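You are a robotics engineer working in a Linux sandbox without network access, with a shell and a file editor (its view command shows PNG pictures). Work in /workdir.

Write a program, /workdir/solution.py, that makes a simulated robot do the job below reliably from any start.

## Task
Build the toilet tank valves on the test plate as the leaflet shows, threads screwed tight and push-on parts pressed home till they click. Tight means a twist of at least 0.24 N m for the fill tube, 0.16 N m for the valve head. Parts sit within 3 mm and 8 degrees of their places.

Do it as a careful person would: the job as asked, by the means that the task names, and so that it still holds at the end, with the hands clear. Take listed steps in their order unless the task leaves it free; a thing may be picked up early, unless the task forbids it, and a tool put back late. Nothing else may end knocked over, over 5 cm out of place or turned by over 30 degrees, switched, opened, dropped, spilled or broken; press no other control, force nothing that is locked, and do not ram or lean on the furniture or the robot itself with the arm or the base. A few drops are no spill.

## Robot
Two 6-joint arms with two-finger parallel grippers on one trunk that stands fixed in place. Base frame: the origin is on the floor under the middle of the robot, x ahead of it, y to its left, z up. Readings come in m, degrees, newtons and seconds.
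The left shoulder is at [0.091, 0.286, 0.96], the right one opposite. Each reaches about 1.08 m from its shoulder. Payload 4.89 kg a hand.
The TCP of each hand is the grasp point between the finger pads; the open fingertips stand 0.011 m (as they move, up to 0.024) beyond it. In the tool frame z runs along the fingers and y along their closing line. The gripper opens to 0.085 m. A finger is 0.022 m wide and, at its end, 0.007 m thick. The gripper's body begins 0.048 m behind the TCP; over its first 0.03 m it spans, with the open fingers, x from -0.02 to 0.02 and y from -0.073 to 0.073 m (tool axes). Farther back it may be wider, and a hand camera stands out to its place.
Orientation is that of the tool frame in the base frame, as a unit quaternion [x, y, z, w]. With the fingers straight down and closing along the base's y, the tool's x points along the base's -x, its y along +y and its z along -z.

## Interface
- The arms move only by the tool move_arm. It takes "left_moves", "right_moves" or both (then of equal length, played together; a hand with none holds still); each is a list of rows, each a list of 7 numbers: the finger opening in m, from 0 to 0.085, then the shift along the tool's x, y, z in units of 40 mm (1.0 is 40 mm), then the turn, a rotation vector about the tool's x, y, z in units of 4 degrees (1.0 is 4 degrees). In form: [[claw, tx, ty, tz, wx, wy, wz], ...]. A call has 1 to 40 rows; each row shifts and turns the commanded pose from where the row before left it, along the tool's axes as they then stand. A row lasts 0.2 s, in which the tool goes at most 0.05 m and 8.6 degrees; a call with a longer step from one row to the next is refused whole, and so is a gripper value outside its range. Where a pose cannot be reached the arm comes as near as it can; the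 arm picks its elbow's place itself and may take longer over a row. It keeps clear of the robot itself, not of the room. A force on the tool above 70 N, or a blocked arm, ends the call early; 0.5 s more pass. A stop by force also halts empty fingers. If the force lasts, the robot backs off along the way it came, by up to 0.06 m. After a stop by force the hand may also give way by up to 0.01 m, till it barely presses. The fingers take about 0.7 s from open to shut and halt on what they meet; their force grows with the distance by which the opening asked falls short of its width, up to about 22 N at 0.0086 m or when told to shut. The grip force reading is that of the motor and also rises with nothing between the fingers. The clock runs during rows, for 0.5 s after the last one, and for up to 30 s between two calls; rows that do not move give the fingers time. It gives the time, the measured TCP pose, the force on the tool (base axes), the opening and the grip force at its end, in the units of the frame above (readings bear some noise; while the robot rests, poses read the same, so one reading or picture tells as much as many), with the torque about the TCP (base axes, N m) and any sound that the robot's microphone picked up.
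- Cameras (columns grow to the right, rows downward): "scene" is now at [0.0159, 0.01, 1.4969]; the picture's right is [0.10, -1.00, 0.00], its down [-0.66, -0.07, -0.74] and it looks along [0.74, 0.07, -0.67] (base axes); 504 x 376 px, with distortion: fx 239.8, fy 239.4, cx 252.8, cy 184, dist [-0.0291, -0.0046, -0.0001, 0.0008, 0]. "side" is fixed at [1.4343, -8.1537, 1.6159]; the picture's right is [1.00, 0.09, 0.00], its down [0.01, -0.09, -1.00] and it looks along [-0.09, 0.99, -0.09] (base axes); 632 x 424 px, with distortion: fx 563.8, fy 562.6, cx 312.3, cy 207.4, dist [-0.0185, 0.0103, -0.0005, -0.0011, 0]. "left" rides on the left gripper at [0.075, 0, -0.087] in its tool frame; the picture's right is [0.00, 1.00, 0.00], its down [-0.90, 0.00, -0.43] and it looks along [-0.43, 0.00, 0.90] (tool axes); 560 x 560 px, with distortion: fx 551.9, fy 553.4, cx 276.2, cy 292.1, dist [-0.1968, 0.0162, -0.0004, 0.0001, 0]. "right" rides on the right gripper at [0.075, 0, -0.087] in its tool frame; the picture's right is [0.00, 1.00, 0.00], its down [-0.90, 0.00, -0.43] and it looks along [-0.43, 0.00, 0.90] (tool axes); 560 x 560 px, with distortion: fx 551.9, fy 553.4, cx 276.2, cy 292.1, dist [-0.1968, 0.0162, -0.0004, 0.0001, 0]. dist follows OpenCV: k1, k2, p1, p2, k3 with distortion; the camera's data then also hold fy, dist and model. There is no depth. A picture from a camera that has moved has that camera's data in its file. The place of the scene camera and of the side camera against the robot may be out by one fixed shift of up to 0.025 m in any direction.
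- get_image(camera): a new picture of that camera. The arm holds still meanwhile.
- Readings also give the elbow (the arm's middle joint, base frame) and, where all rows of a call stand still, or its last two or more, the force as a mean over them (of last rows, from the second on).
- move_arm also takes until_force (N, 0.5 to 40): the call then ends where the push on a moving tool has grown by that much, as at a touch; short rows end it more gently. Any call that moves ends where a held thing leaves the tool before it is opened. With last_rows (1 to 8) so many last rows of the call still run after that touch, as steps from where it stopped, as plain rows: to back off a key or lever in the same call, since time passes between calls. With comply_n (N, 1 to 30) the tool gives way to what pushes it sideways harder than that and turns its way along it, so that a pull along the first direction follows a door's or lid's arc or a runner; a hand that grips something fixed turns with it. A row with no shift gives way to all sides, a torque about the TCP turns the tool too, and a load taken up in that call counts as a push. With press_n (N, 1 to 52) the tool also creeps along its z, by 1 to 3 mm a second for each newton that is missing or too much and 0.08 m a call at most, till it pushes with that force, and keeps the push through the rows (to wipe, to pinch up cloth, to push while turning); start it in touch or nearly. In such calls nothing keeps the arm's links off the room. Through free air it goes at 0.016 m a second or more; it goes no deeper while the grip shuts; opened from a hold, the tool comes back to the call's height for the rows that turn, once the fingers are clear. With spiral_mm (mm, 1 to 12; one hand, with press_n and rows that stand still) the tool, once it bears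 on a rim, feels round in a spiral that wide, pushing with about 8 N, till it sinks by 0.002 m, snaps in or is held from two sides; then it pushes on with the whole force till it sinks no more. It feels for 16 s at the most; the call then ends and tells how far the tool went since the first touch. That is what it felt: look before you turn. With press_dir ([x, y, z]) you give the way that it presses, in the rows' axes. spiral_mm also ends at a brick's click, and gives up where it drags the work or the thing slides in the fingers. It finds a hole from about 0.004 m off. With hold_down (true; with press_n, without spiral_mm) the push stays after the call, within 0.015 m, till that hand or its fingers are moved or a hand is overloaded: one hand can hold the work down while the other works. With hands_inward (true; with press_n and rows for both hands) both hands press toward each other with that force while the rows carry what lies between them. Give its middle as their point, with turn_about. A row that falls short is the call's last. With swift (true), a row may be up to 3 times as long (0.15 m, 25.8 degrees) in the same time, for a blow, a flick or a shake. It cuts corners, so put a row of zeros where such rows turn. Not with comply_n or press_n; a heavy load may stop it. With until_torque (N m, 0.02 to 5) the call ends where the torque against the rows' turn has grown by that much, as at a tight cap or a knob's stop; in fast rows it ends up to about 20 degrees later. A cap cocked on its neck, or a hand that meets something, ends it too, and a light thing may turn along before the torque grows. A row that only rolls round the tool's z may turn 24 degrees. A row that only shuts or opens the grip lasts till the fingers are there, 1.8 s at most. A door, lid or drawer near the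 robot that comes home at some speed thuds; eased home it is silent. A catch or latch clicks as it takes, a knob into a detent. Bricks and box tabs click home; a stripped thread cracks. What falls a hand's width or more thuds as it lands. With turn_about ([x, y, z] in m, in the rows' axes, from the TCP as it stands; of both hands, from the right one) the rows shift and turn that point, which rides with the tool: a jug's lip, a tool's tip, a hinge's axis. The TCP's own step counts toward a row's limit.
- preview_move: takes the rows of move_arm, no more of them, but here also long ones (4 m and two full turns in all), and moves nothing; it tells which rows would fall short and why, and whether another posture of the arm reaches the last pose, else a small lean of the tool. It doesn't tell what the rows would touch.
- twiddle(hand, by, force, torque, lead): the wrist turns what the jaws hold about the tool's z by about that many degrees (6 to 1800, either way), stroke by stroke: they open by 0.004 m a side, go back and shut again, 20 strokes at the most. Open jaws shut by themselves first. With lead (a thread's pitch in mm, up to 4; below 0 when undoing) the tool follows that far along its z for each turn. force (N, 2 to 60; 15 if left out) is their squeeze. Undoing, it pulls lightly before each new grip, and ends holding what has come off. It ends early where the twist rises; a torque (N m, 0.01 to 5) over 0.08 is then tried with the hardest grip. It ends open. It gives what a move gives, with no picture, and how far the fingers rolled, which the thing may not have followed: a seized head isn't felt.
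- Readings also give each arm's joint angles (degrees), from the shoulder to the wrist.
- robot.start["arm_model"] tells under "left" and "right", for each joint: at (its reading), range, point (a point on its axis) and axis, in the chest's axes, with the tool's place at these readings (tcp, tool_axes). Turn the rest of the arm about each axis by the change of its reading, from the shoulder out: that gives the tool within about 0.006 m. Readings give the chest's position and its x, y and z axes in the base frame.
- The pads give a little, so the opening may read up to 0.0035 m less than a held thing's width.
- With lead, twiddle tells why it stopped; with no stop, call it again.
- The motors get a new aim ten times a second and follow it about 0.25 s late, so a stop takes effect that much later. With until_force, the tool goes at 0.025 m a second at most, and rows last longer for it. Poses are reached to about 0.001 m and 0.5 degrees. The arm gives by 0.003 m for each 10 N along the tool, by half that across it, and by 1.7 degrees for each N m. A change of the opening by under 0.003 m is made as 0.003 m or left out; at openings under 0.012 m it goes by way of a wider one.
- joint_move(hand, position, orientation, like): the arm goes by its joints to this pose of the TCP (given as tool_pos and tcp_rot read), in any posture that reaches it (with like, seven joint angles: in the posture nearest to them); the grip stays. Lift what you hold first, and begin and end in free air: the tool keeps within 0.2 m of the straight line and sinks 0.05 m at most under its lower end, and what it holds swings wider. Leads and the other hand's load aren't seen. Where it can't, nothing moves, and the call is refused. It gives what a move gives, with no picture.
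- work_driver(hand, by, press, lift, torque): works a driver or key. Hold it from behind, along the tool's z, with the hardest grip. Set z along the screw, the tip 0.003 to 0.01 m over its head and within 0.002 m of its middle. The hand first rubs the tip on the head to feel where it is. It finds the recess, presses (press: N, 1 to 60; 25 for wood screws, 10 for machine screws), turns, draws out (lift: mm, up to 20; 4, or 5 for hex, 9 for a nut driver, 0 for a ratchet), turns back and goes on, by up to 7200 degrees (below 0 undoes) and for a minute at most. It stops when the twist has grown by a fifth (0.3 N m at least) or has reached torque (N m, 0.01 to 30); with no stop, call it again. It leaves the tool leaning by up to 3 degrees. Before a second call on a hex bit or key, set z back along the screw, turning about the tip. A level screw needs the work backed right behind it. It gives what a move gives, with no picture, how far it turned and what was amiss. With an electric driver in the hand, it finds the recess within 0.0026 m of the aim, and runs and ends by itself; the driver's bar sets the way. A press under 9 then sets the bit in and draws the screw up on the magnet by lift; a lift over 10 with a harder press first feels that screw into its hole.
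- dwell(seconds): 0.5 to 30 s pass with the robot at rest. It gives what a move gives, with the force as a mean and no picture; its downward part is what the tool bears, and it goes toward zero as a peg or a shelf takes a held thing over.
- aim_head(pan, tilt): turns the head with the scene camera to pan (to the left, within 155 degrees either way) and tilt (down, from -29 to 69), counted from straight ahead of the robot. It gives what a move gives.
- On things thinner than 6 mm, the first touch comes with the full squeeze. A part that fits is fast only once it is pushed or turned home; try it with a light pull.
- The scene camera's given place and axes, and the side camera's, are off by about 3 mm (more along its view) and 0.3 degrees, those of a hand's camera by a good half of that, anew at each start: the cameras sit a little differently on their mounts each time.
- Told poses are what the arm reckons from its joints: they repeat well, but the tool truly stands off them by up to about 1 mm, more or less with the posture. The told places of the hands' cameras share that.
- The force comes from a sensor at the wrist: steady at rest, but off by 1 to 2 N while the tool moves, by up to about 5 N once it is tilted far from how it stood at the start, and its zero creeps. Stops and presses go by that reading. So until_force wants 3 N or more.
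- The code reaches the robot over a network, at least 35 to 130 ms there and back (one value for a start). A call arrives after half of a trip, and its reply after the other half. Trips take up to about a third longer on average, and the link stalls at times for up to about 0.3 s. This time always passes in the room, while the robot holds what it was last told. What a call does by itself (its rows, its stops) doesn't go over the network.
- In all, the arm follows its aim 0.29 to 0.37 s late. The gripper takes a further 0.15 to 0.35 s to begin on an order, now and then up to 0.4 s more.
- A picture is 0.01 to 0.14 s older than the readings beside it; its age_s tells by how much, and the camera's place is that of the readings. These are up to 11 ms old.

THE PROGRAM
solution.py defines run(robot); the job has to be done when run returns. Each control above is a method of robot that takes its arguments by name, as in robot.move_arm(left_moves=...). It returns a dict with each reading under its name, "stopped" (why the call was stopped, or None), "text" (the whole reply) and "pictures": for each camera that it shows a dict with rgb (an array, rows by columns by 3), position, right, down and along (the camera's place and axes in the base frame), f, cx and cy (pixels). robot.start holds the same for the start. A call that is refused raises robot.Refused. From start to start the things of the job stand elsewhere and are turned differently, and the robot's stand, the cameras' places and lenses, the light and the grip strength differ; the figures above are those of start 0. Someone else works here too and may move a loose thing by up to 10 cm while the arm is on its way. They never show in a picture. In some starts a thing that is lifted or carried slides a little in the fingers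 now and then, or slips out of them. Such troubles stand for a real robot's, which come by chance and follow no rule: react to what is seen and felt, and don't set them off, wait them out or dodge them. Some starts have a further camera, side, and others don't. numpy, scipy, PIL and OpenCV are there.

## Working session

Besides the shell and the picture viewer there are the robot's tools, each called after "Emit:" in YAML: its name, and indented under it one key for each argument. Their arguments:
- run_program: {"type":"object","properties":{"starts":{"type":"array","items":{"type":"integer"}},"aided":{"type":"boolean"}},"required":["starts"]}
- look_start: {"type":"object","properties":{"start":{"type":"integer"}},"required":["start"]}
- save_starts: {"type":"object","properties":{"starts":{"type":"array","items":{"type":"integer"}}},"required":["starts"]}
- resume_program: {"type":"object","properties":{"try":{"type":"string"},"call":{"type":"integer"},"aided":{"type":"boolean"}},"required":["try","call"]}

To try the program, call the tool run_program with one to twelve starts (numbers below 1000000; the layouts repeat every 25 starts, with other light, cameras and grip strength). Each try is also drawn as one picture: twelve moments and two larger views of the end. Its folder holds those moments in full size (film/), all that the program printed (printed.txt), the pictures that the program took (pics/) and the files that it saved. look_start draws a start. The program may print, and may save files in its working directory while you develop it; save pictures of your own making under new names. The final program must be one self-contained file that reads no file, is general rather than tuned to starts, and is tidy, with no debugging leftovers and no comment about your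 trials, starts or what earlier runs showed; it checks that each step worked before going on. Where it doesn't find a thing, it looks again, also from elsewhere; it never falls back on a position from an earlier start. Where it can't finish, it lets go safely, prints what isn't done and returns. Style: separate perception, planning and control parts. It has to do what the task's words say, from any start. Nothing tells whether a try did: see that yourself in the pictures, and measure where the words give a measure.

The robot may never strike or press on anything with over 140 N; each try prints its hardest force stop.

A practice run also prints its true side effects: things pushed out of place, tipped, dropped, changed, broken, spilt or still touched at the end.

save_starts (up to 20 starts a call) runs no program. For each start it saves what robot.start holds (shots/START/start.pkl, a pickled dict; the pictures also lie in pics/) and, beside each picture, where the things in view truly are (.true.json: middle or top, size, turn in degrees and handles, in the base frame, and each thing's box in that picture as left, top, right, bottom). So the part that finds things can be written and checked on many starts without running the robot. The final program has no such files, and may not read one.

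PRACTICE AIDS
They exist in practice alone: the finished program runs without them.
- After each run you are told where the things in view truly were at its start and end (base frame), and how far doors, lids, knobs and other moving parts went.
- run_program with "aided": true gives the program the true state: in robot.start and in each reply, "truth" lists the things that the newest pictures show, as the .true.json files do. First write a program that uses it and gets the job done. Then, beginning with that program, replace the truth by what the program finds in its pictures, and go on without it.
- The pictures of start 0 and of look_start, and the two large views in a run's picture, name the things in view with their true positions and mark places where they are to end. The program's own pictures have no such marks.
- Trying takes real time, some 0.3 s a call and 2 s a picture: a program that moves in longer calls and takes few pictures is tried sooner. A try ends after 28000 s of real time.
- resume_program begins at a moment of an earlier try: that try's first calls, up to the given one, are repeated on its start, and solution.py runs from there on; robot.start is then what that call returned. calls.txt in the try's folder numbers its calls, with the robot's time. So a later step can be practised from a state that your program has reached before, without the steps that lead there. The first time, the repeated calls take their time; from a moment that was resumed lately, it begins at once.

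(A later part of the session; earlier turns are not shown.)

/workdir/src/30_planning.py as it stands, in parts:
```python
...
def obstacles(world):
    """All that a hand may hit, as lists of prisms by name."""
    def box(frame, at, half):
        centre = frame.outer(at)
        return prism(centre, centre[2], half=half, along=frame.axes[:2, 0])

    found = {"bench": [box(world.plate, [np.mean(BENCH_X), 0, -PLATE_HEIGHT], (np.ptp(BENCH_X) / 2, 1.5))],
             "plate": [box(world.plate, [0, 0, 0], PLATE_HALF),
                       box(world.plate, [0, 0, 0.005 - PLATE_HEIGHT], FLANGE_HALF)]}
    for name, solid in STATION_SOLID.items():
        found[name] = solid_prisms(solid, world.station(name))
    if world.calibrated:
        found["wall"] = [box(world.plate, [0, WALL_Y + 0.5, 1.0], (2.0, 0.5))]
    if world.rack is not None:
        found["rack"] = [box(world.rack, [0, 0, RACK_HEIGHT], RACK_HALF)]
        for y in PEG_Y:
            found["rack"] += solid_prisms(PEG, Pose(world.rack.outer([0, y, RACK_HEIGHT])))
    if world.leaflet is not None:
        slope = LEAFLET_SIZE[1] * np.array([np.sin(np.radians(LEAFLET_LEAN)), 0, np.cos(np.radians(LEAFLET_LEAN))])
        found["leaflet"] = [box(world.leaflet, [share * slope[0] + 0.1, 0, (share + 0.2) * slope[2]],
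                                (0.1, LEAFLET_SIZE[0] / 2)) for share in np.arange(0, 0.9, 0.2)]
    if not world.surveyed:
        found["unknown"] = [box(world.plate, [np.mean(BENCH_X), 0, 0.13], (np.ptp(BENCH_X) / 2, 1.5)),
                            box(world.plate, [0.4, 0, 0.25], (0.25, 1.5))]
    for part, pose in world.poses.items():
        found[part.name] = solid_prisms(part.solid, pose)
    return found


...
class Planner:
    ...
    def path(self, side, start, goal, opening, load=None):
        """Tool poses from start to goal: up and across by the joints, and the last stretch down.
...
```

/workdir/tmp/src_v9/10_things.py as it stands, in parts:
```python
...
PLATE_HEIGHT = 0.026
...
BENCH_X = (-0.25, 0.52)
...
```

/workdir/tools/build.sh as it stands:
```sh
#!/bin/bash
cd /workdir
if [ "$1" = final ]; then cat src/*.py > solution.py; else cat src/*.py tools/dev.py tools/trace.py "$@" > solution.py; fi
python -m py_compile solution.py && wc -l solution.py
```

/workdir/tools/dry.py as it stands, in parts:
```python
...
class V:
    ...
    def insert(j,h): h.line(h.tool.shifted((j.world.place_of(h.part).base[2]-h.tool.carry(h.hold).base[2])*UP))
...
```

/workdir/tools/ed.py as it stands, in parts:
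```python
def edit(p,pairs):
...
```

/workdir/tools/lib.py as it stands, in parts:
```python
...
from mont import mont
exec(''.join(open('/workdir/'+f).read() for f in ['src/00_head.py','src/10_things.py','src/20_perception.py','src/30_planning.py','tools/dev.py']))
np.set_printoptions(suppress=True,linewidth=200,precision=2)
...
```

Emit:
run_program:
  starts: [189,190,191,192,193,194,195,196,197,198,199,224]

```text
start 189: the program ran to its end; ended at 818 s after 278 calls; force stops 0; side effects: none; picture: runs/038_start189/film.png
truly, at the start (base frame, m): shank gasket middle [0.664, -0.024, 0.745], turned 120.0 degrees; float cup middle [0.941, 0.086, 0.764], turned 157.0 degrees; valve seal middle [0.717, -0.123, 0.746], turned -124.0 degrees; flush seal middle [0.672, -0.336, 0.745], turned 130.0 degrees; flush canister middle [0.935, -0.412, 0.782], turned 81.0 degrees; fill tube middle [0.654, 0.179, 0.756], turned 101.0 degrees; valve head middle [0.776, 0.17, 0.753], turned 131.0 degrees; valve cap middle [0.781, 0.3, 0.751], turned 48.0 degrees; guide post middle [0.87, 0.25, 0.81], turned -90.0 degrees; stop knob middle [0.844, -0.302, 0.749], turned -31.0 degrees; overflow tube middle [0.87, 0.18, 0.808], turned -90.0 degrees
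truly, at the end (base frame, m): float cup middle [0.82, 0.024, 0.812], turned 106.0 degrees; flush seal middle [0.819, -0.085, 0.777], turned 161.0 degrees; flush canister middle [0.82, -0.085, 0.825], turned 99.0 degrees; fill tube middle [0.82, 0.025, 0.843], turned 144.0 degrees; valve head middle [0.82, 0.025, 0.912], turned 122.0 degrees; valve cap middle [0.82, 0.025, 0.928], turned 30.0 degrees; guide post middle [0.82, -0.085, 0.835], turned -102.0 degrees; stop knob middle [0.82, -0.085, 0.895], turned -19.0 degrees; overflow tube middle [0.82, -0.17, 0.832], turned -114.0 degrees
#278 END 818s

start 190: the program ran to its end; ended at 787 s after 282 calls; force stops 0; side effects: none; picture: runs/038_start190/film.png
truly, at the start (base frame, m): shank gasket middle [0.952, -0.063, 0.745], turned 63.0 degrees; float cup middle [0.678, 0.178, 0.764], turned -166.0 degrees; valve seal middle [0.933, 0.065, 0.746], turned -60.0 degrees; flush seal middle [0.706, -0.25, 0.745], turned -139.0 degrees; flush canister middle [0.915, -0.307, 0.782], turned -1.0 degrees; fill tube middle [0.716, 0.393, 0.756], turned -149.0 degrees; valve head middle [0.816, 0.41, 0.753], turned 4.0 degrees; valve cap middle [0.761, 0.262, 0.751], turned -6.0 degrees; guide post middle [0.87, 0.25, 0.81], turned -90.0 degrees; stop knob middle [0.781, -0.332, 0.749], turned 110.0 degrees; overflow tube middle [0.87, 0.18, 0.808], turned -90.0 degrees
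truly, at the end (base frame, m): float cup middle [0.819, 0.025, 0.812], turned -175.0 degrees; flush seal middle [0.82, -0.085, 0.777], turned -126.0 degrees; flush canister middle [0.82, -0.085, 0.825], turned 11.0 degrees; fill tube middle [0.82, 0.025, 0.843], turned 52.0 degrees; valve head middle [0.82, 0.025, 0.912], turned -20.0 degrees; valve cap middle [0.82, 0.025, 0.928], turned -18.0 degrees; guide post middle [0.82, -0.085, 0.835], turned -102.0 degrees; stop knob middle [0.82, -0.085, 0.895], turned 129.0 degrees; overflow tube middle [0.82, -0.17, 0.832], turned -114.0 degrees
#282 END 787s

start 191: the program ran to its end; ended at 908 s after 312 calls; force stops 0; side effects: none; picture: runs/038_start191/film.png
truly, at the start (base frame, m): shank gasket middle [0.783, 0.386, 0.745], turned 32.0 degrees; float cup middle [0.646, -0.06, 0.764], turned -164.0 degrees; valve seal middle [0.614, 0.007, 0.746], turned 45.0 degrees; flush seal middle [0.95, -0.368, 0.745], turned 88.0 degrees; flush canister middle [0.696, -0.203, 0.782], turned 66.0 degrees; fill tube middle [0.749, 0.136, 0.756], turned -169.0 degrees; valve head middle [0.769, 0.238, 0.753], turned -159.0 degrees; valve cap middle [0.678, 0.404, 0.751], turned -53.0 degrees; guide post middle [0.87, 0.2, 0.81], turned -90.0 degrees; stop knob middle [0.657, -0.305, 0.749], turned -108.0 degrees; overflow tube middle [0.87, 0.13, 0.808], turned -90.0 degrees
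truly, at the end (base frame, m): shank gasket middle [0.82, -0.025, 0.771], turned 5.0 degrees; float cup middle [0.821, -0.025, 0.812], turned -165.0 degrees; valve seal middle [0.82, -0.025, 0.927], turned 30.0 degrees; flush seal middle [0.82, -0.134, 0.777], turned 117.0 degrees; flush canister middle [0.82, -0.135, 0.825], turned 72.0 degrees; fill tube middle [0.82, -0.025, 0.843], turned 138.0 degrees; valve head middle [0.82, -0.025, 0.912], turned 174.0 degrees; valve cap middle [0.82, -0.025, 0.928], turned -88.0 degrees; guide post middle [0.82, -0.135, 0.835], turned -126.0 degrees; stop knob middle [0.82, -0.135, 0.895], turned -96.0 degrees; overflow tube middle [0.82, -0.22, 0.832], turned -120.0 degrees
#92 float cup: it left the fingers
#157 valve seal: it left the fingers
#312 END 908s

start 192: the program ran to its end; ended at 803 s after 279 calls; force stops 0; side effects: none; picture: runs/038_start192/film.png
truly, at the start (base frame, m): shank gasket middle [0.736, -0.159, 0.745], turned -157.0 degrees; float cup middle [0.674, 0.042, 0.764], turned -144.0 degrees; valve seal middle [0.683, 0.233, 0.746], turned 69.0 degrees; flush seal middle [0.831, -0.345, 0.745], turned 18.0 degrees; flush canister middle [0.93, -0.251, 0.782], turned 34.0 degrees; fill tube middle [0.861, 0.389, 0.756], turned 82.0 degrees; valve head middle [0.64, 0.375, 0.753], turned -95.0 degrees; valve cap middle [0.661, 0.132, 0.751], turned 33.0 degrees; guide post middle [0.87, 0.25, 0.81], turned -90.0 degrees; stop knob middle [0.635, -0.359, 0.749], turned 47.0 degrees; overflow tube middle [0.87, 0.18, 0.808], turned -90.0 degrees
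truly, at the end (base frame, m): shank gasket middle [0.82, 0.025, 0.771], turned -139.0 degrees; float cup middle [0.819, 0.025, 0.812], turned -150.0 degrees; flush seal middle [0.819, -0.085, 0.777], turned 49.0 degrees; flush canister middle [0.82, -0.085, 0.825], turned 52.0 degrees; fill tube middle [0.82, 0.025, 0.843], turned 115.0 degrees; valve head middle [0.82, 0.025, 0.912], turned -118.0 degrees; valve cap middle [0.82, 0.025, 0.928], turned 27.0 degrees; guide post middle [0.82, -0.085, 0.835], turned -102.0 degrees; stop knob middle [0.82, -0.085, 0.895], turned 65.0 degrees; overflow tube middle [0.82, -0.17, 0.832], turned -114.0 degrees
#39 shank gasket: it is no longer where it was
#279 END 803s

start 193: the program ran to its end; ended at 847 s after 301 calls; force stops 0; side effects: none; picture: runs/038_start193/film.png
truly, at the start (base frame, m): shank gasket middle [0.759, 0.123, 0.745], turned -111.0 degrees; float cup middle [0.93, -0.089, 0.764], turned -18.0 degrees; valve seal middle [0.687, 0.117, 0.746], turned 145.0 degrees; flush seal middle [0.729, -0.455, 0.745], turned -5.0 degrees; flush canister middle [0.934, -0.204, 0.782], turned -27.0 degrees; fill tube middle [0.898, 0.005, 0.756], turned -97.0 degrees; valve head middle [0.761, 0.327, 0.753], turned 17.0 degrees; valve cap middle [0.688, -0.12, 0.751], turned 87.0 degrees; guide post middle [0.87, 0.15, 0.81], turned -90.0 degrees; stop knob middle [0.645, -0.255, 0.749], turned 159.0 degrees; overflow tube middle [0.87, 0.08, 0.808], turned -90.0 degrees
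truly, at the end (base frame, m): shank gasket middle [0.82, -0.075, 0.771], turned -123.0 degrees; float cup middle [0.819, -0.076, 0.812], turned 32.0 degrees; flush seal middle [0.82, -0.185, 0.777], turned 31.0 degrees; flush canister middle [0.82, -0.185, 0.825], turned -26.0 degrees; fill tube middle [0.82, -0.075, 0.843], turned -47.0 degrees; valve head middle [0.82, -0.075, 0.912], turned -7.0 degrees; valve cap middle [0.82, -0.075, 0.928], turned 93.0 degrees; guide post middle [0.82, -0.185, 0.835], turned -120.0 degrees; overflow tube middle [0.82, -0.27, 0.832], turned -114.0 degrees
#253 stop knob: it is no longer where it was
#301 END 847s

start 194: the program ran to its end; ended at 858 s after 301 calls; force stops 0; side effects: none; picture: runs/038_start194/film.png
truly, at the start (base frame, m): shank gasket middle [0.655, -0.097, 0.745], turned 4.0 degrees; float cup middle [0.655, 0.055, 0.764], turned -75.0 degrees; valve seal middle [0.926, -0.054, 0.746], turned 93.0 degrees; flush seal middle [0.662, -0.271, 0.745], turned -17.0 degrees; flush canister middle [0.994, -0.19, 0.782], turned -140.0 degrees; fill tube middle [0.915, 0.255, 0.76], turned -44.0 degrees; valve head middle [0.711, 0.292, 0.753], turned 165.0 degrees; valve cap middle [0.765, 0.137, 0.751], turned -107.0 degrees; guide post middle [0.87, 0.2, 0.81], turned -90.0 degrees; stop knob middle [0.8, -0.338, 0.749], turned -112.0 degrees; overflow tube middle [0.87, 0.13, 0.808], turned -90.0 degrees
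truly, at the end (base frame, m): shank gasket middle [0.819, -0.024, 0.771], turned 4.0 degrees; float cup middle [0.821, -0.025, 0.812], turned -88.0 degrees; flush seal middle [0.82, -0.134, 0.777], turned 6.0 degrees; flush canister middle [0.82, -0.134, 0.825], turned -135.0 degrees; fill tube middle [0.82, -0.025, 0.843], turned 89.0 degrees; valve head middle [0.82, -0.025, 0.912], turned 147.0 degrees; valve cap middle [0.82, -0.025, 0.928], turned -122.0 degrees; guide post middle [0.82, -0.135, 0.835], turned -126.0 degrees; stop knob middle [0.82, -0.135, 0.895], turned -94.0 degrees; overflow tube middle [0.82, -0.22, 0.832], turned -120.0 degrees
#172 valve cap: it is no longer where it was
#301 END 858s

start 195: the program ran to its end; ended at 809 s after 289 calls; force stops 0; side effects: none; picture: runs/038_start195/film.png
truly, at the start (base frame, m): shank gasket middle [0.692, -0.184, 0.745], turned 121.0 degrees; float cup middle [0.775, 0.25, 0.764], turned -41.0 degrees; valve seal middle [0.646, 0.103, 0.746], turned 11.0 degrees; flush seal middle [0.71, -0.012, 0.745], turned -52.0 degrees; flush canister middle [0.641, -0.53, 0.782], turned 74.0 degrees; fill tube middle [0.959, 0.069, 0.756], turned -57.0 degrees; valve head middle [0.74, 0.139, 0.753], turned 153.0 degrees; valve cap middle [0.806, 0.345, 0.751], turned 83.0 degrees; guide post middle [0.87, 0.2, 0.81], turned -90.0 degrees; stop knob middle [0.822, -0.485, 0.749], turned 150.0 degrees; overflow tube middle [0.87, 0.13, 0.808], turned -90.0 degrees
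truly, at the end (base frame, m): shank gasket middle [0.819, -0.024, 0.771], turned 137.0 degrees; float cup middle [0.821, -0.025, 0.812], turned -64.0 degrees; flush seal middle [0.82, -0.135, 0.777], turned -52.0 degrees; fill tube middle [0.82, -0.025, 0.843], turned 57.0 degrees; valve head middle [0.82, -0.025, 0.912], turned 144.0 degrees; valve cap middle [0.82, -0.025, 0.928], turned 54.0 degrees; guide post middle [0.82, -0.135, 0.835], turned -126.0 degrees
#289 END 809s

start 196: the program ran to its end; ended at 847 s after 294 calls; force stops 0; side effects: none; picture: runs/038_start196/film.png
truly, at the start (base frame, m): shank gasket middle [0.765, 0.043, 0.745], turned -76.0 degrees; float cup middle [0.673, 0.25, 0.764], turned 10.0 degrees; valve seal middle [0.869, 0.39, 0.746], turned 42.0 degrees; flush seal middle [0.772, -0.327, 0.745], turned 135.0 degrees; flush canister middle [1.018, -0.361, 0.782], turned 112.0 degrees; fill tube middle [0.865, 0.113, 0.756], turned -7.0 degrees; valve head middle [0.804, 0.29, 0.753], turned -29.0 degrees; valve cap middle [0.639, -0.076, 0.751], turned -57.0 degrees; guide post middle [0.92, 0.25, 0.81], turned -90.0 degrees; stop knob middle [0.711, -0.086, 0.749], turned -130.0 degrees; overflow tube middle [0.92, 0.18, 0.808], turned -90.0 degrees
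truly, at the end (base frame, m): float cup middle [0.869, 0.024, 0.812], turned -3.0 degrees; flush seal middle [0.87, -0.085, 0.777], turned 165.0 degrees; flush canister middle [0.87, -0.085, 0.825], turned 131.0 degrees; fill tube middle [0.87, 0.025, 0.843], turned 156.0 degrees; valve head middle [0.87, 0.025, 0.912], turned -45.0 degrees; valve cap middle [0.87, 0.025, 0.928], turned -47.0 degrees; guide post middle [0.87, -0.085, 0.835], turned -90.0 degrees; stop knob middle [0.87, -0.085, 0.895], turned -137.0 degrees; overflow tube middle [0.87, -0.17, 0.832], turned -126.0 degrees
#294 END 847s

start 197: the program ran to its end; ended at 788 s after 276 calls; force stops 0; side effects: none; picture: runs/038_start197/film.png
truly, at the start (base frame, m): shank gasket middle [0.638, -0.057, 0.745], turned -84.0 degrees; float cup middle [1.036, 0.176, 0.764], turned -174.0 degrees; valve seal middle [0.633, 0.006, 0.746], turned -34.0 degrees; flush seal middle [0.727, -0.072, 0.745], turned 100.0 degrees; flush canister middle [0.84, -0.308, 0.782], turned 34.0 degrees; fill tube middle [0.73, 0.337, 0.756], turned -148.0 degrees; valve head middle [0.716, 0.111, 0.753], turned 148.0 degrees; valve cap middle [0.716, 0.211, 0.751], turned 15.0 degrees; guide post middle [0.87, 0.25, 0.81], turned -90.0 degrees; stop knob middle [0.918, -0.138, 0.749], turned 144.0 degrees; overflow tube middle [0.87, 0.18, 0.808], turned -90.0 degrees
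truly, at the end (base frame, m): shank gasket middle [0.82, 0.025, 0.771], turned -74.0 degrees; float cup middle [0.821, 0.025, 0.812], turned -147.0 degrees; valve seal middle [0.82, 0.026, 0.927], turned -28.0 degrees; flush seal middle [0.819, -0.085, 0.777], turned 108.0 degrees; flush canister middle [0.82, -0.085, 0.825], turned 46.0 degrees; fill tube middle [0.82, 0.025, 0.843], turned 151.0 degrees; valve head middle [0.82, 0.025, 0.912], turned 146.0 degrees; valve cap middle [0.82, 0.025, 0.928], turned 3.0 degrees; guide post middle [0.82, -0.085, 0.835], turned -90.0 degrees; stop knob middle [0.82, -0.085, 0.895], turned 143.0 degrees; overflow tube middle [0.82, -0.17, 0.832], turned -114.0 degrees
#276 END 788s

start 198: the program ran to its end; ended at 772 s after 270 calls; force stops 0; side effects: none; picture: runs/038_start198/film.png
truly, at the start (base frame, m): shank gasket middle [0.952, -0.067, 0.745], turned 0.0 degrees; float cup middle [0.7, -0.243, 0.764], turned -159.0 degrees; valve seal middle [0.729, 0.192, 0.746], turned 111.0 degrees; flush seal middle [0.683, -0.455, 0.745], turned -166.0 degrees; flush canister middle [0.804, -0.418, 0.782], turned -90.0 degrees; fill tube middle [0.683, 0.069, 0.756], turned -101.0 degrees; valve head middle [0.766, 0.032, 0.753], turned 99.0 degrees; valve cap middle [0.664, -0.058, 0.751], turned 145.0 degrees; guide post middle [0.87, 0.15, 0.81], turned -90.0 degrees; stop knob middle [0.681, -0.381, 0.749], turned 91.0 degrees; overflow tube middle [0.87, 0.08, 0.808], turned -90.0 degrees
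truly, at the end (base frame, m): shank gasket middle [0.82, -0.075, 0.771], turned 0.0 degrees; float cup middle [0.82, -0.075, 0.812], turned -147.0 degrees; flush seal middle [0.82, -0.185, 0.777], turned -112.0 degrees; flush canister middle [0.82, -0.185, 0.825], turned -72.0 degrees; fill tube middle [0.82, -0.075, 0.843], turned 148.0 degrees; valve head middle [0.82, -0.075, 0.912], turned 140.0 degrees; valve cap middle [0.82, -0.075, 0.928], turned 145.0 degrees; guide post middle [0.82, -0.185, 0.835], turned -120.0 degrees; stop knob middle [0.82, -0.185, 0.895], turned 102.0 degrees; overflow tube middle [0.82, -0.27, 0.832], turned -114.0 degrees
#270 END 772s

start 199: the program ran to its end; ended at 987 s after 333 calls; force stops 0; side effects: none; picture: runs/038_start199/film.png
truly, at the start (base frame, m): shank gasket middle [0.865, 0.024, 0.745], turned 37.0 degrees; float cup middle [0.762, 0.28, 0.764], turned -116.0 degrees; valve seal middle [0.737, -0.12, 0.746], turned -57.0 degrees; flush seal middle [0.833, -0.519, 0.745], turned 132.0 degrees; flush canister middle [0.63, -0.24, 0.782], turned -159.0 degrees; fill tube middle [0.962, 0.031, 0.756], turned -66.0 degrees; valve head middle [0.695, -0.01, 0.753], turned -25.0 degrees; valve cap middle [0.652, 0.126, 0.751], turned 27.0 degrees; guide post middle [0.87, 0.15, 0.81], turned -90.0 degrees; stop knob middle [0.701, -0.373, 0.749], turned 154.0 degrees; overflow tube middle [0.87, 0.08, 0.808], turned -90.0 degrees
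truly, at the end (base frame, m): shank gasket middle [0.82, -0.075, 0.771], turned -37.0 degrees; float cup middle [0.821, -0.075, 0.812], turned -179.0 degrees; valve seal middle [0.82, -0.075, 0.927], turned -38.0 degrees; flush seal middle [0.819, -0.184, 0.777], turned 168.0 degrees; flush canister middle [0.82, -0.185, 0.825], turned -158.0 degrees; fill tube middle [0.82, -0.075, 0.843], turned 108.0 degrees; valve head middle [0.82, -0.075, 0.912], turned -37.0 degrees; valve cap middle [0.82, -0.075, 0.928], turned 10.0 degrees; guide post middle [0.82, -0.185, 0.835], turned -120.0 degrees; stop knob middle [0.82, -0.185, 0.895], turned 167.0 degrees; overflow tube middle [0.82, -0.27, 0.832], turned -117.0 degrees
#116 float cup: it left the fingers
#333 END 987s

start 224: the program ran to its end; ended at 848 s after 298 calls; force stops 0; side effects: none; picture: runs/038_start224/film.png
truly, at the start (base frame, m): shank gasket middle [0.865, 0.024, 0.745], turned 37.0 degrees; float cup middle [0.761, 0.281, 0.764], turned -116.0 degrees; valve seal middle [0.738, -0.12, 0.746], turned -57.0 degrees; flush seal middle [0.834, -0.519, 0.745], turned 132.0 degrees; flush canister middle [0.63, -0.239, 0.782], turned -159.0 degrees; fill tube middle [0.962, 0.031, 0.756], turned -66.0 degrees; valve head middle [0.695, -0.01, 0.753], turned -25.0 degrees; valve cap middle [0.652, 0.126, 0.751], turned 27.0 degrees; guide post middle [0.87, 0.15, 0.81], turned -90.0 degrees; stop knob middle [0.701, -0.372, 0.749], turned 154.0 degrees; overflow tube middle [0.87, 0.08, 0.808], turned -90.0 degrees
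truly, at the end (base frame, m): float cup middle [0.819, -0.075, 0.812], turned -147.0 degrees; flush seal middle [0.819, -0.185, 0.777], turned 174.0 degrees; flush canister middle [0.821, -0.185, 0.825], turned -159.0 degrees; fill tube middle [0.82, -0.075, 0.843], turned 150.0 degrees; valve head middle [0.82, -0.075, 0.912], turned -30.0 degrees; valve cap middle [0.82, -0.075, 0.928], turned 9.0 degrees; stop knob middle [0.82, -0.185, 0.895], turned 166.0 degrees; overflow tube middle [0.82, -0.27, 0.832], turned -114.0 degrees
#106 float cup: it is no longer where it was
#298 END 848s
```

```bash
cd /workdir; python tools/sum.py '038*' | tail -50; cat tools/fin.py; cat tools/ends.py
```

```text
038_start189 ['valve seal135 held 0.49 -0.1  0.  -0.1 0.0']
038_start190 ["spirals [('float cup', 2)]"]
038_start191 ['valve seal146 heard: thud']
import sys,glob,json,cv2,numpy as np
# for final builds: the last hand pictures that show the whole fill valve (found by the float's blue and the cap's orange)
ims=[]; n=int(sys.argv[1])
for r in sys.argv[2:]:
    fs=[f for f in sorted(glob.glob('/workdir/runs/%s/pics/*.png'%r)) if 'left' in f or 'right' in f]
    pick=[]
    for f in fs[::-1]:
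        im=cv2.imread(f); h=cv2.cvtColor(im,cv2.COLOR_BGR2HSV)
        blue=((h[...,0]>104)&(h[...,0]<118)&(h[...,1]>120)&(h[...,2]>50)).sum()
        orange=((h[...,0]>7)&(h[...,0]<20)&(h[...,1]>190)&(h[...,2]>110)).sum()
        if blue>2500 and orange>2500: pick=[f]; break
    for f in pick+fs[-1:]:
        ims.append(cv2.putText(cv2.resize(cv2.imread(f)[::-1,::-1].copy(),(n,n),interpolation=cv2.INTER_AREA),r[4:]+' '+f.split('/')[-1][:3],(5,20),0,0.6,(0,0,255),2))
while len(ims)%4: ims.append(ims[0]*0)
cv2.imwrite('/workdir/tmp/m.png',np.vstack([np.hstack(ims[i:i+4]) for i in range(0,len(ims),4)]))
import sys,glob,cv2,numpy as np
# last hand picture of each given run
ims=[]
for r in sys.argv[2:]:
    f=sorted(glob.glob('/workdir/runs/%s/v*.png'%r))[-1]; n=int(sys.argv[1])
    ims.append(cv2.putText(cv2.resize(cv2.imread(f)[::-1,::-1].copy(),(n,n),interpolation=cv2.INTER_AREA),r,(5,20),0,0.6,(0,0,255),2))
while len(ims)%4: ims.append(ims[0]*0)
cv2.imwrite('/workdir/tmp/m.png',np.vstack([np.hstack(ims[i:i+4]) for i in range(0,len(ims),4)]))
```

```bash
cd /workdir; python tools/fin.py 380 038_start193 038_start195 038_start224 038_start199; grep -n "stop knob\|overflow" runs/038_start195/log.txt | tail -12 | cut -c1-200
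```

```text
150:== find stop knob #247
165:== find overflow tube #268
```

View /workdir/tmp/m.png

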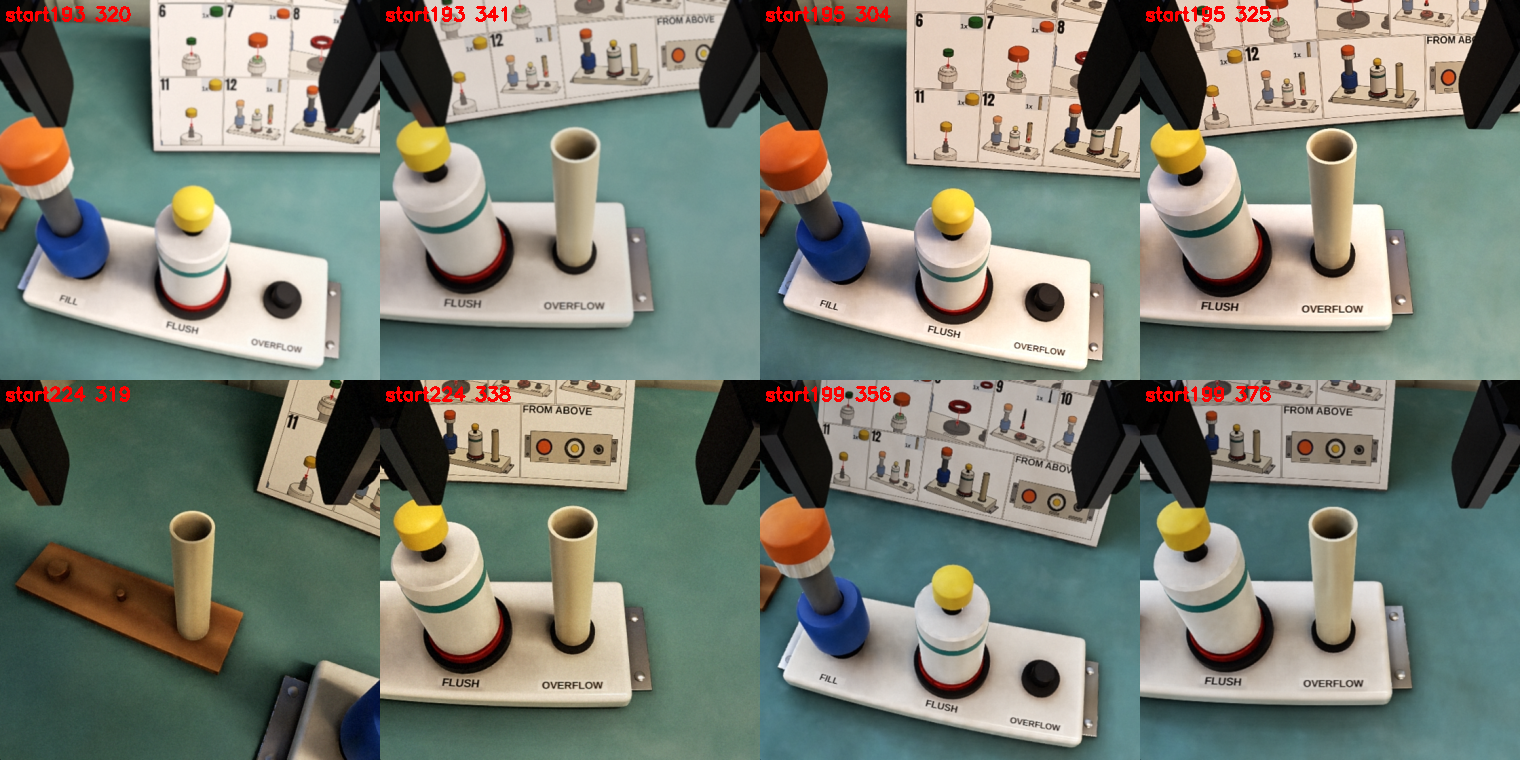

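```bash
cd /workdir; cp -r src tmp/src_v10; sed -n 1,80p tools/dry.py
```

```text
# kinematic dry run of the whole job with perception replaced by truth
import sys; sys.path.insert(0,'/workdir/tools')
import lib
from lib import *
G=lib.__dict__
exec(open('/workdir/src/40_control.py').read()+open('/workdir/src/50_job.py').read(),G)
Hand,Job=G['Hand'],G['Job']
import re as _re
LEAF={}
for f in sorted(glob.glob('/workdir/runs/0[12]*_start*/log.txt')):
    m=_re.search(r'chart leaflet \[(.*?)\]',open(f).read())
    if m: LEAF[int(f.split('start')[1].split('/')[0])%25]=np.array(m.group(1).split(),float)/1e3
class R:
    Refused=KeyError
    def __init__(s,st): s.start=st
class V:
    def __init__(s,tool):
        s.tool=tool; c,sn=np.cos(np.radians(CAMERA_PITCH)),np.sin(np.radians(CAMERA_PITCH))
        s.camera=Frame(tool.outer(CAMERA_AT),tool.axes@np.array([[0,1,0],[-c,0,-sn],[-sn,0,c]]).T)
ST=dict(rows=0,high=0,least=1.0,n=0,dist=0.0); PP={}
def follow(h,legs,wait=0,**o):
    if legs and h.part is not None and legs[0][1]==0.04:
        load=part_spheres(h.part,h.hold); P=[h.tool]+[g for g,_ in legs]; fine=[]
        for a,b in zip(P,P[1:]):
            n=len(h._rows(a,b,0.04)); rv=Rotation.from_matrix(a.axes.T@b.axes).as_rotvec()
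            fs=[Frame(a.origin+(b.origin-a.origin)*k/(3*n),a.axes@rotation(rv*k/(3*n))) for k in range(1,3*n+1)]
            fine+=fs; d=np.linalg.norm(b.origin-a.origin); ST['dist']+=d
            hs=np.array([f.outer(load[:,:3])[:,2].min()-0.74 for f in fs])
            ST['high']+=d*np.mean(hs>0.08); PP[h.part.name]=PP.get(h.part.name,0)+n*np.array([1,np.mean(hs>0.06),np.mean(hs>0.12),np.mean(hs>0.2)])
        if not o:
            r=h.planner.room(h.side,np.array([f.origin for f in fine]),np.array([f.axes for f in fine]),h.width,load=load)[1]
            ST['least']=min(ST['least'],r.min())
            if r.min()<0.006 and os.environ.get('V'):
                i=int(r.argmin()); f=fine[i]; named=obstacles(h.planner.world); fg,bd=hand_spheres(h.width); q=h.planner.arms[h.side].joints(f.origin,f.axes)[0]
                print(h.part.name,h.side,i,len(r),(r[:12]*1e3).round(),f.origin,{n:[round(float(g)*1e3) for g in (gaps(f.outer(load[:,:3]),load[:,3],t),gaps(f.outer(fg[:,:3]),fg[:,3],t),gaps(f.outer(bd[:,:3]),bd[:,3],t),gaps(*h.planner.arms[h.side].spheres(q),t))] for n,t in named.items() if gaps(f.outer(np.concatenate([load,fg,bd])[:,:3]),np.concatenate([load,fg,bd])[:,3],t)<0.008})
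        ST['n']+=not o
    if legs:
        t=legs[-1][0]; h.reading=dict(h.reading,**{h.side+'_tool_pos':t.origin-h.offset,h.side+'_tcp_rot':Rotation.from_matrix(t.axes).as_quat()})
    h.reading=dict(h.reading,**{h.side+'_width':h.part.width if h.part else max(h.opening,0)})
Hand.follow=follow
Hand.view=lambda h,p=None:V(h.tool)
Hand.grips=lambda h,p:True
def _press(h,*a,**k): h.clicked=True
Hand.press=_press
Hand.twiddle=lambda h,*a:True
def one(s):
    rng=np.random.default_rng(s)
    st=pickle.load(open(f'/workdir/shots/{s}/start.pkl','rb'))
    T={}
    for k in range(s%25,180,25):
        if os.path.exists(f'/workdir/shots/{k}'): T.update(start_truth(k))
    T.update(start_truth(s)); tw=true_world(T); cnt=[0]; msgs=[]
    def fp(v):
        cnt[0]+=1
        if cnt[0]<=2+s%3: return None,0
        return G['moved_plate'](tw.plate,rng.uniform(-1,1,4)*(0.012,0.005,0.02,0.08)),0.85
    G['find_plate']=fp
    G['calibrate']=lambda vs,p:(tw.plate,None,0.9)
    G['find_leaflet']=lambda vs,p:fixture(tw.plate.outer(LEAF.get(s%25,(0.24,-0.1,-0.026))),heading_of(tw.plate.axes[:,0]))
    def chart(vs,w):
        if len(vs)<6: msgs.append('survey views %d'%len(vs))
        w.poses.update(tw.poses); return {}
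    G['chart']=chart; G['notice']=lambda v,w:None
    G['locate']=lambda p,g,vs,w:Sighting(g,0.9)
    G['showing']=lambda *a:[]
    G['held_pose']=lambda p,h,v:Sighting(h,0.9)
    G['seated_pose']=lambda p,vs,w:Sighting(w.place_of(p),0.9)
    def insert(j,h): h.line(h.tool.shifted((j.world.place_of(h.part).base[2]-h.tool.carry(h.hold).base[2])*UP))
    Job.insert=insert
    G['print']=lambda *a:msgs.append(' '.join(a))
    G['run'](R(st)); return msgs
if __name__=='__main__':
    for s in eval(sys.argv[1]):
        t=time.time()
        try: m=one(s)
        except Exception as e:
            import traceback; m=[traceback.format_exc()[-600:]]
        import builtins; builtins.print(s,'%.0fs'%(time.time()-t),'carries %d dist %.2f high %.2f least %.0f'%(ST['n'],ST['dist'],ST['high'],ST['least']*1e3),m,flush=True); ST.update(high=0,least=1.0,n=0,dist=0.0)
    for k,v in PP.items(): builtins.print('%-16s'%k,(v/len(eval(sys.argv[1]))).round(1))
    builtins.print('all',(sum(PP.values())/len(eval(sys.argv[1]))).round(1))
```

```bash
cd /workdir; python - <<'E'
import sys; sys.path.insert(0,'/workdir/tools')
from ed import edit
edit('src/30_planning.py',[("""[np.mean(BENCH_X), 0, -PLATE_HEIGHT], (np.ptp(BENCH_X) / 2, 1.5))],""","""[np.mean(BENCH_X), 0, -PLATE_HEIGHT], (np.ptp(BENCH_X) / 2 + 0.15, 1.5))],""")])
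E
awk 'length>120' src/*.py
(OMP_NUM_THREADS=1 python tools/dry.py 'range(100,113)' > tmp/dryA.txt 2>&1 &  OMP_NUM_THREADS=1 python tools/dry.py 'range(113,125)' > tmp/dryB.txt 2>&1; wait); grep -h carries tmp/dryA.txt tmp/dryB.txt
```

```text
100 15s carries 11 dist 4.81 high 1.71 least 16 []
101 18s carries 11 dist 5.00 high 1.95 least 15 []
102 16s carries 11 dist 4.62 high 1.87 least 18 []
103 17s carries 11 dist 4.65 high 1.91 least 20 []
104 24s carries 12 dist 5.79 high 1.94 least 20 []
105 15s carries 11 dist 5.33 high 2.36 least 23 []
106 18s carries 11 dist 4.34 high 1.89 least 15 []
107 37s carries 12 dist 4.98 high 1.97 least -1 []
108 28s carries 12 dist 5.17 high 1.59 least 17 []
109 16s carries 11 dist 5.17 high 2.12 least 20 []
110 14s carries 11 dist 4.58 high 1.67 least 18 []
111 13s carries 11 dist 5.22 high 2.03 least 21 []
112 14s carries 11 dist 5.06 high 1.71 least 20 []
113 17s carries 11 dist 4.83 high 1.78 least 22 []
114 16s carries 11 dist 4.84 high 1.64 least 19 []
115 16s carries 11 dist 4.74 high 1.65 least 22 []
116 18s carries 11 dist 5.39 high 2.63 least 16 []
117 33s carries 12 dist 5.42 high 1.63 least 12 []
118 17s carries 11 dist 4.78 high 2.02 least 4 []
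119 34s carries 12 dist 5.07 high 1.97 least 16 []
120 30s carries 12 dist 6.21 high 2.62 least 18 []
121 29s carries 12 dist 5.70 high 2.07 least 18 []
122 15s carries 11 dist 4.20 high 1.78 least 11 []
123 16s carries 11 dist 4.64 high 1.95 least 22 []
124 27s carries 12 dist 5.35 high 2.24 least 16 []
```

```bash
cd /workdir; diff -r tmp/src_v10 src; V=1 OMP_NUM_THREADS=1 python tools/dry.py '[107,118]' 2>&1 | grep -v '^\S.* \[ *[0-9.]* *[0-9.]* *[0-9.]* *[0-9.]* *\]$' | cut -c1-400
```

```text
diff -r tmp/src_v10/30_planning.py src/30_planning.py
151c151
<     found = {"bench": [box(world.plate, [np.mean(BENCH_X), 0, -PLATE_HEIGHT], (np.ptp(BENCH_X) / 2, 1.5))],
---
>     found = {"bench": [box(world.plate, [np.mean(BENCH_X), 0, -PLATE_HEIGHT], (np.ptp(BENCH_X) / 2 + 0.15, 1.5))],
fill tube right 0 69 [-1. -1. -1.  4. 10. 15. 15. 15. 15. 15. 15. 15.] [0.82 0.11 0.81] {'fill': [-1, 68, 54, 190], 'shank gasket': [1, 65, 68, 207]}
fill tube right 0 105 [4. 4. 4. 4. 4. 4. 4. 4. 4. 4. 4. 4.] [ 0.9  -0.01  0.81] {'overflow tube': [4, 61, 54, 192]}
```

```bash
cd /workdir; cp src/30_planning.py tmp/30_new.py; cp tmp/src_v10/30_planning.py src/30_planning.py; V=1 OMP_NUM_THREADS=1 python tools/dry.py '[107,118]' 2>&1 | grep -v '^\S.* \[ *[0-9.]* *[0-9.]* *[0-9.]* *[0-9.]* *\]$' | cut -c1-400; cp tmp/30_new.py src/30_planning.py; diff -r tmp/src_v10 src
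```

```text
fill tube right 0 69 [-1. -1. -1.  4. 10. 15. 15. 15. 15. 15. 15. 15.] [0.82 0.11 0.81] {'fill': [-1, 68, 54, 190], 'shank gasket': [1, 65, 68, 207]}
fill tube right 0 105 [4. 4. 4. 4. 4. 4. 4. 4. 4. 4. 4. 4.] [ 0.9  -0.01  0.81] {'overflow tube': [4, 61, 54, 192]}
diff -r tmp/src_v10/30_planning.py src/30_planning.py
151c151
<     found = {"bench": [box(world.plate, [np.mean(BENCH_X), 0, -PLATE_HEIGHT], (np.ptp(BENCH_X) / 2, 1.5))],
---
>     found = {"bench": [box(world.plate, [np.mean(BENCH_X), 0, -PLATE_HEIGHT], (np.ptp(BENCH_X) / 2 + 0.15, 1.5))],
```

```bash
cd /workdir; tools/build.sh final; awk 'length>120' solution.py; grep -n "open(\|truth\|import os\|imwrite\|pickle\|print(" solution.py; grep -n -i "trial\|start [0-9]\|earlier run\|debug\|TODO" solution.py; cp -r src tmp/src_v11; cp solution.py tmp/final_v11.py; md5sum solution.py
```

```text
2084 solution.py
2065:                print("%s: %s" % (part.name, trouble))
2082:        print("Stopped: %s." % trouble)
2083:        print("Not fitted: %s." % ", ".join(part.name for part in LEAFLET_ORDER if part not in done))
6f44a55d4439e36f518ac4427597e3dd  solution.py
```

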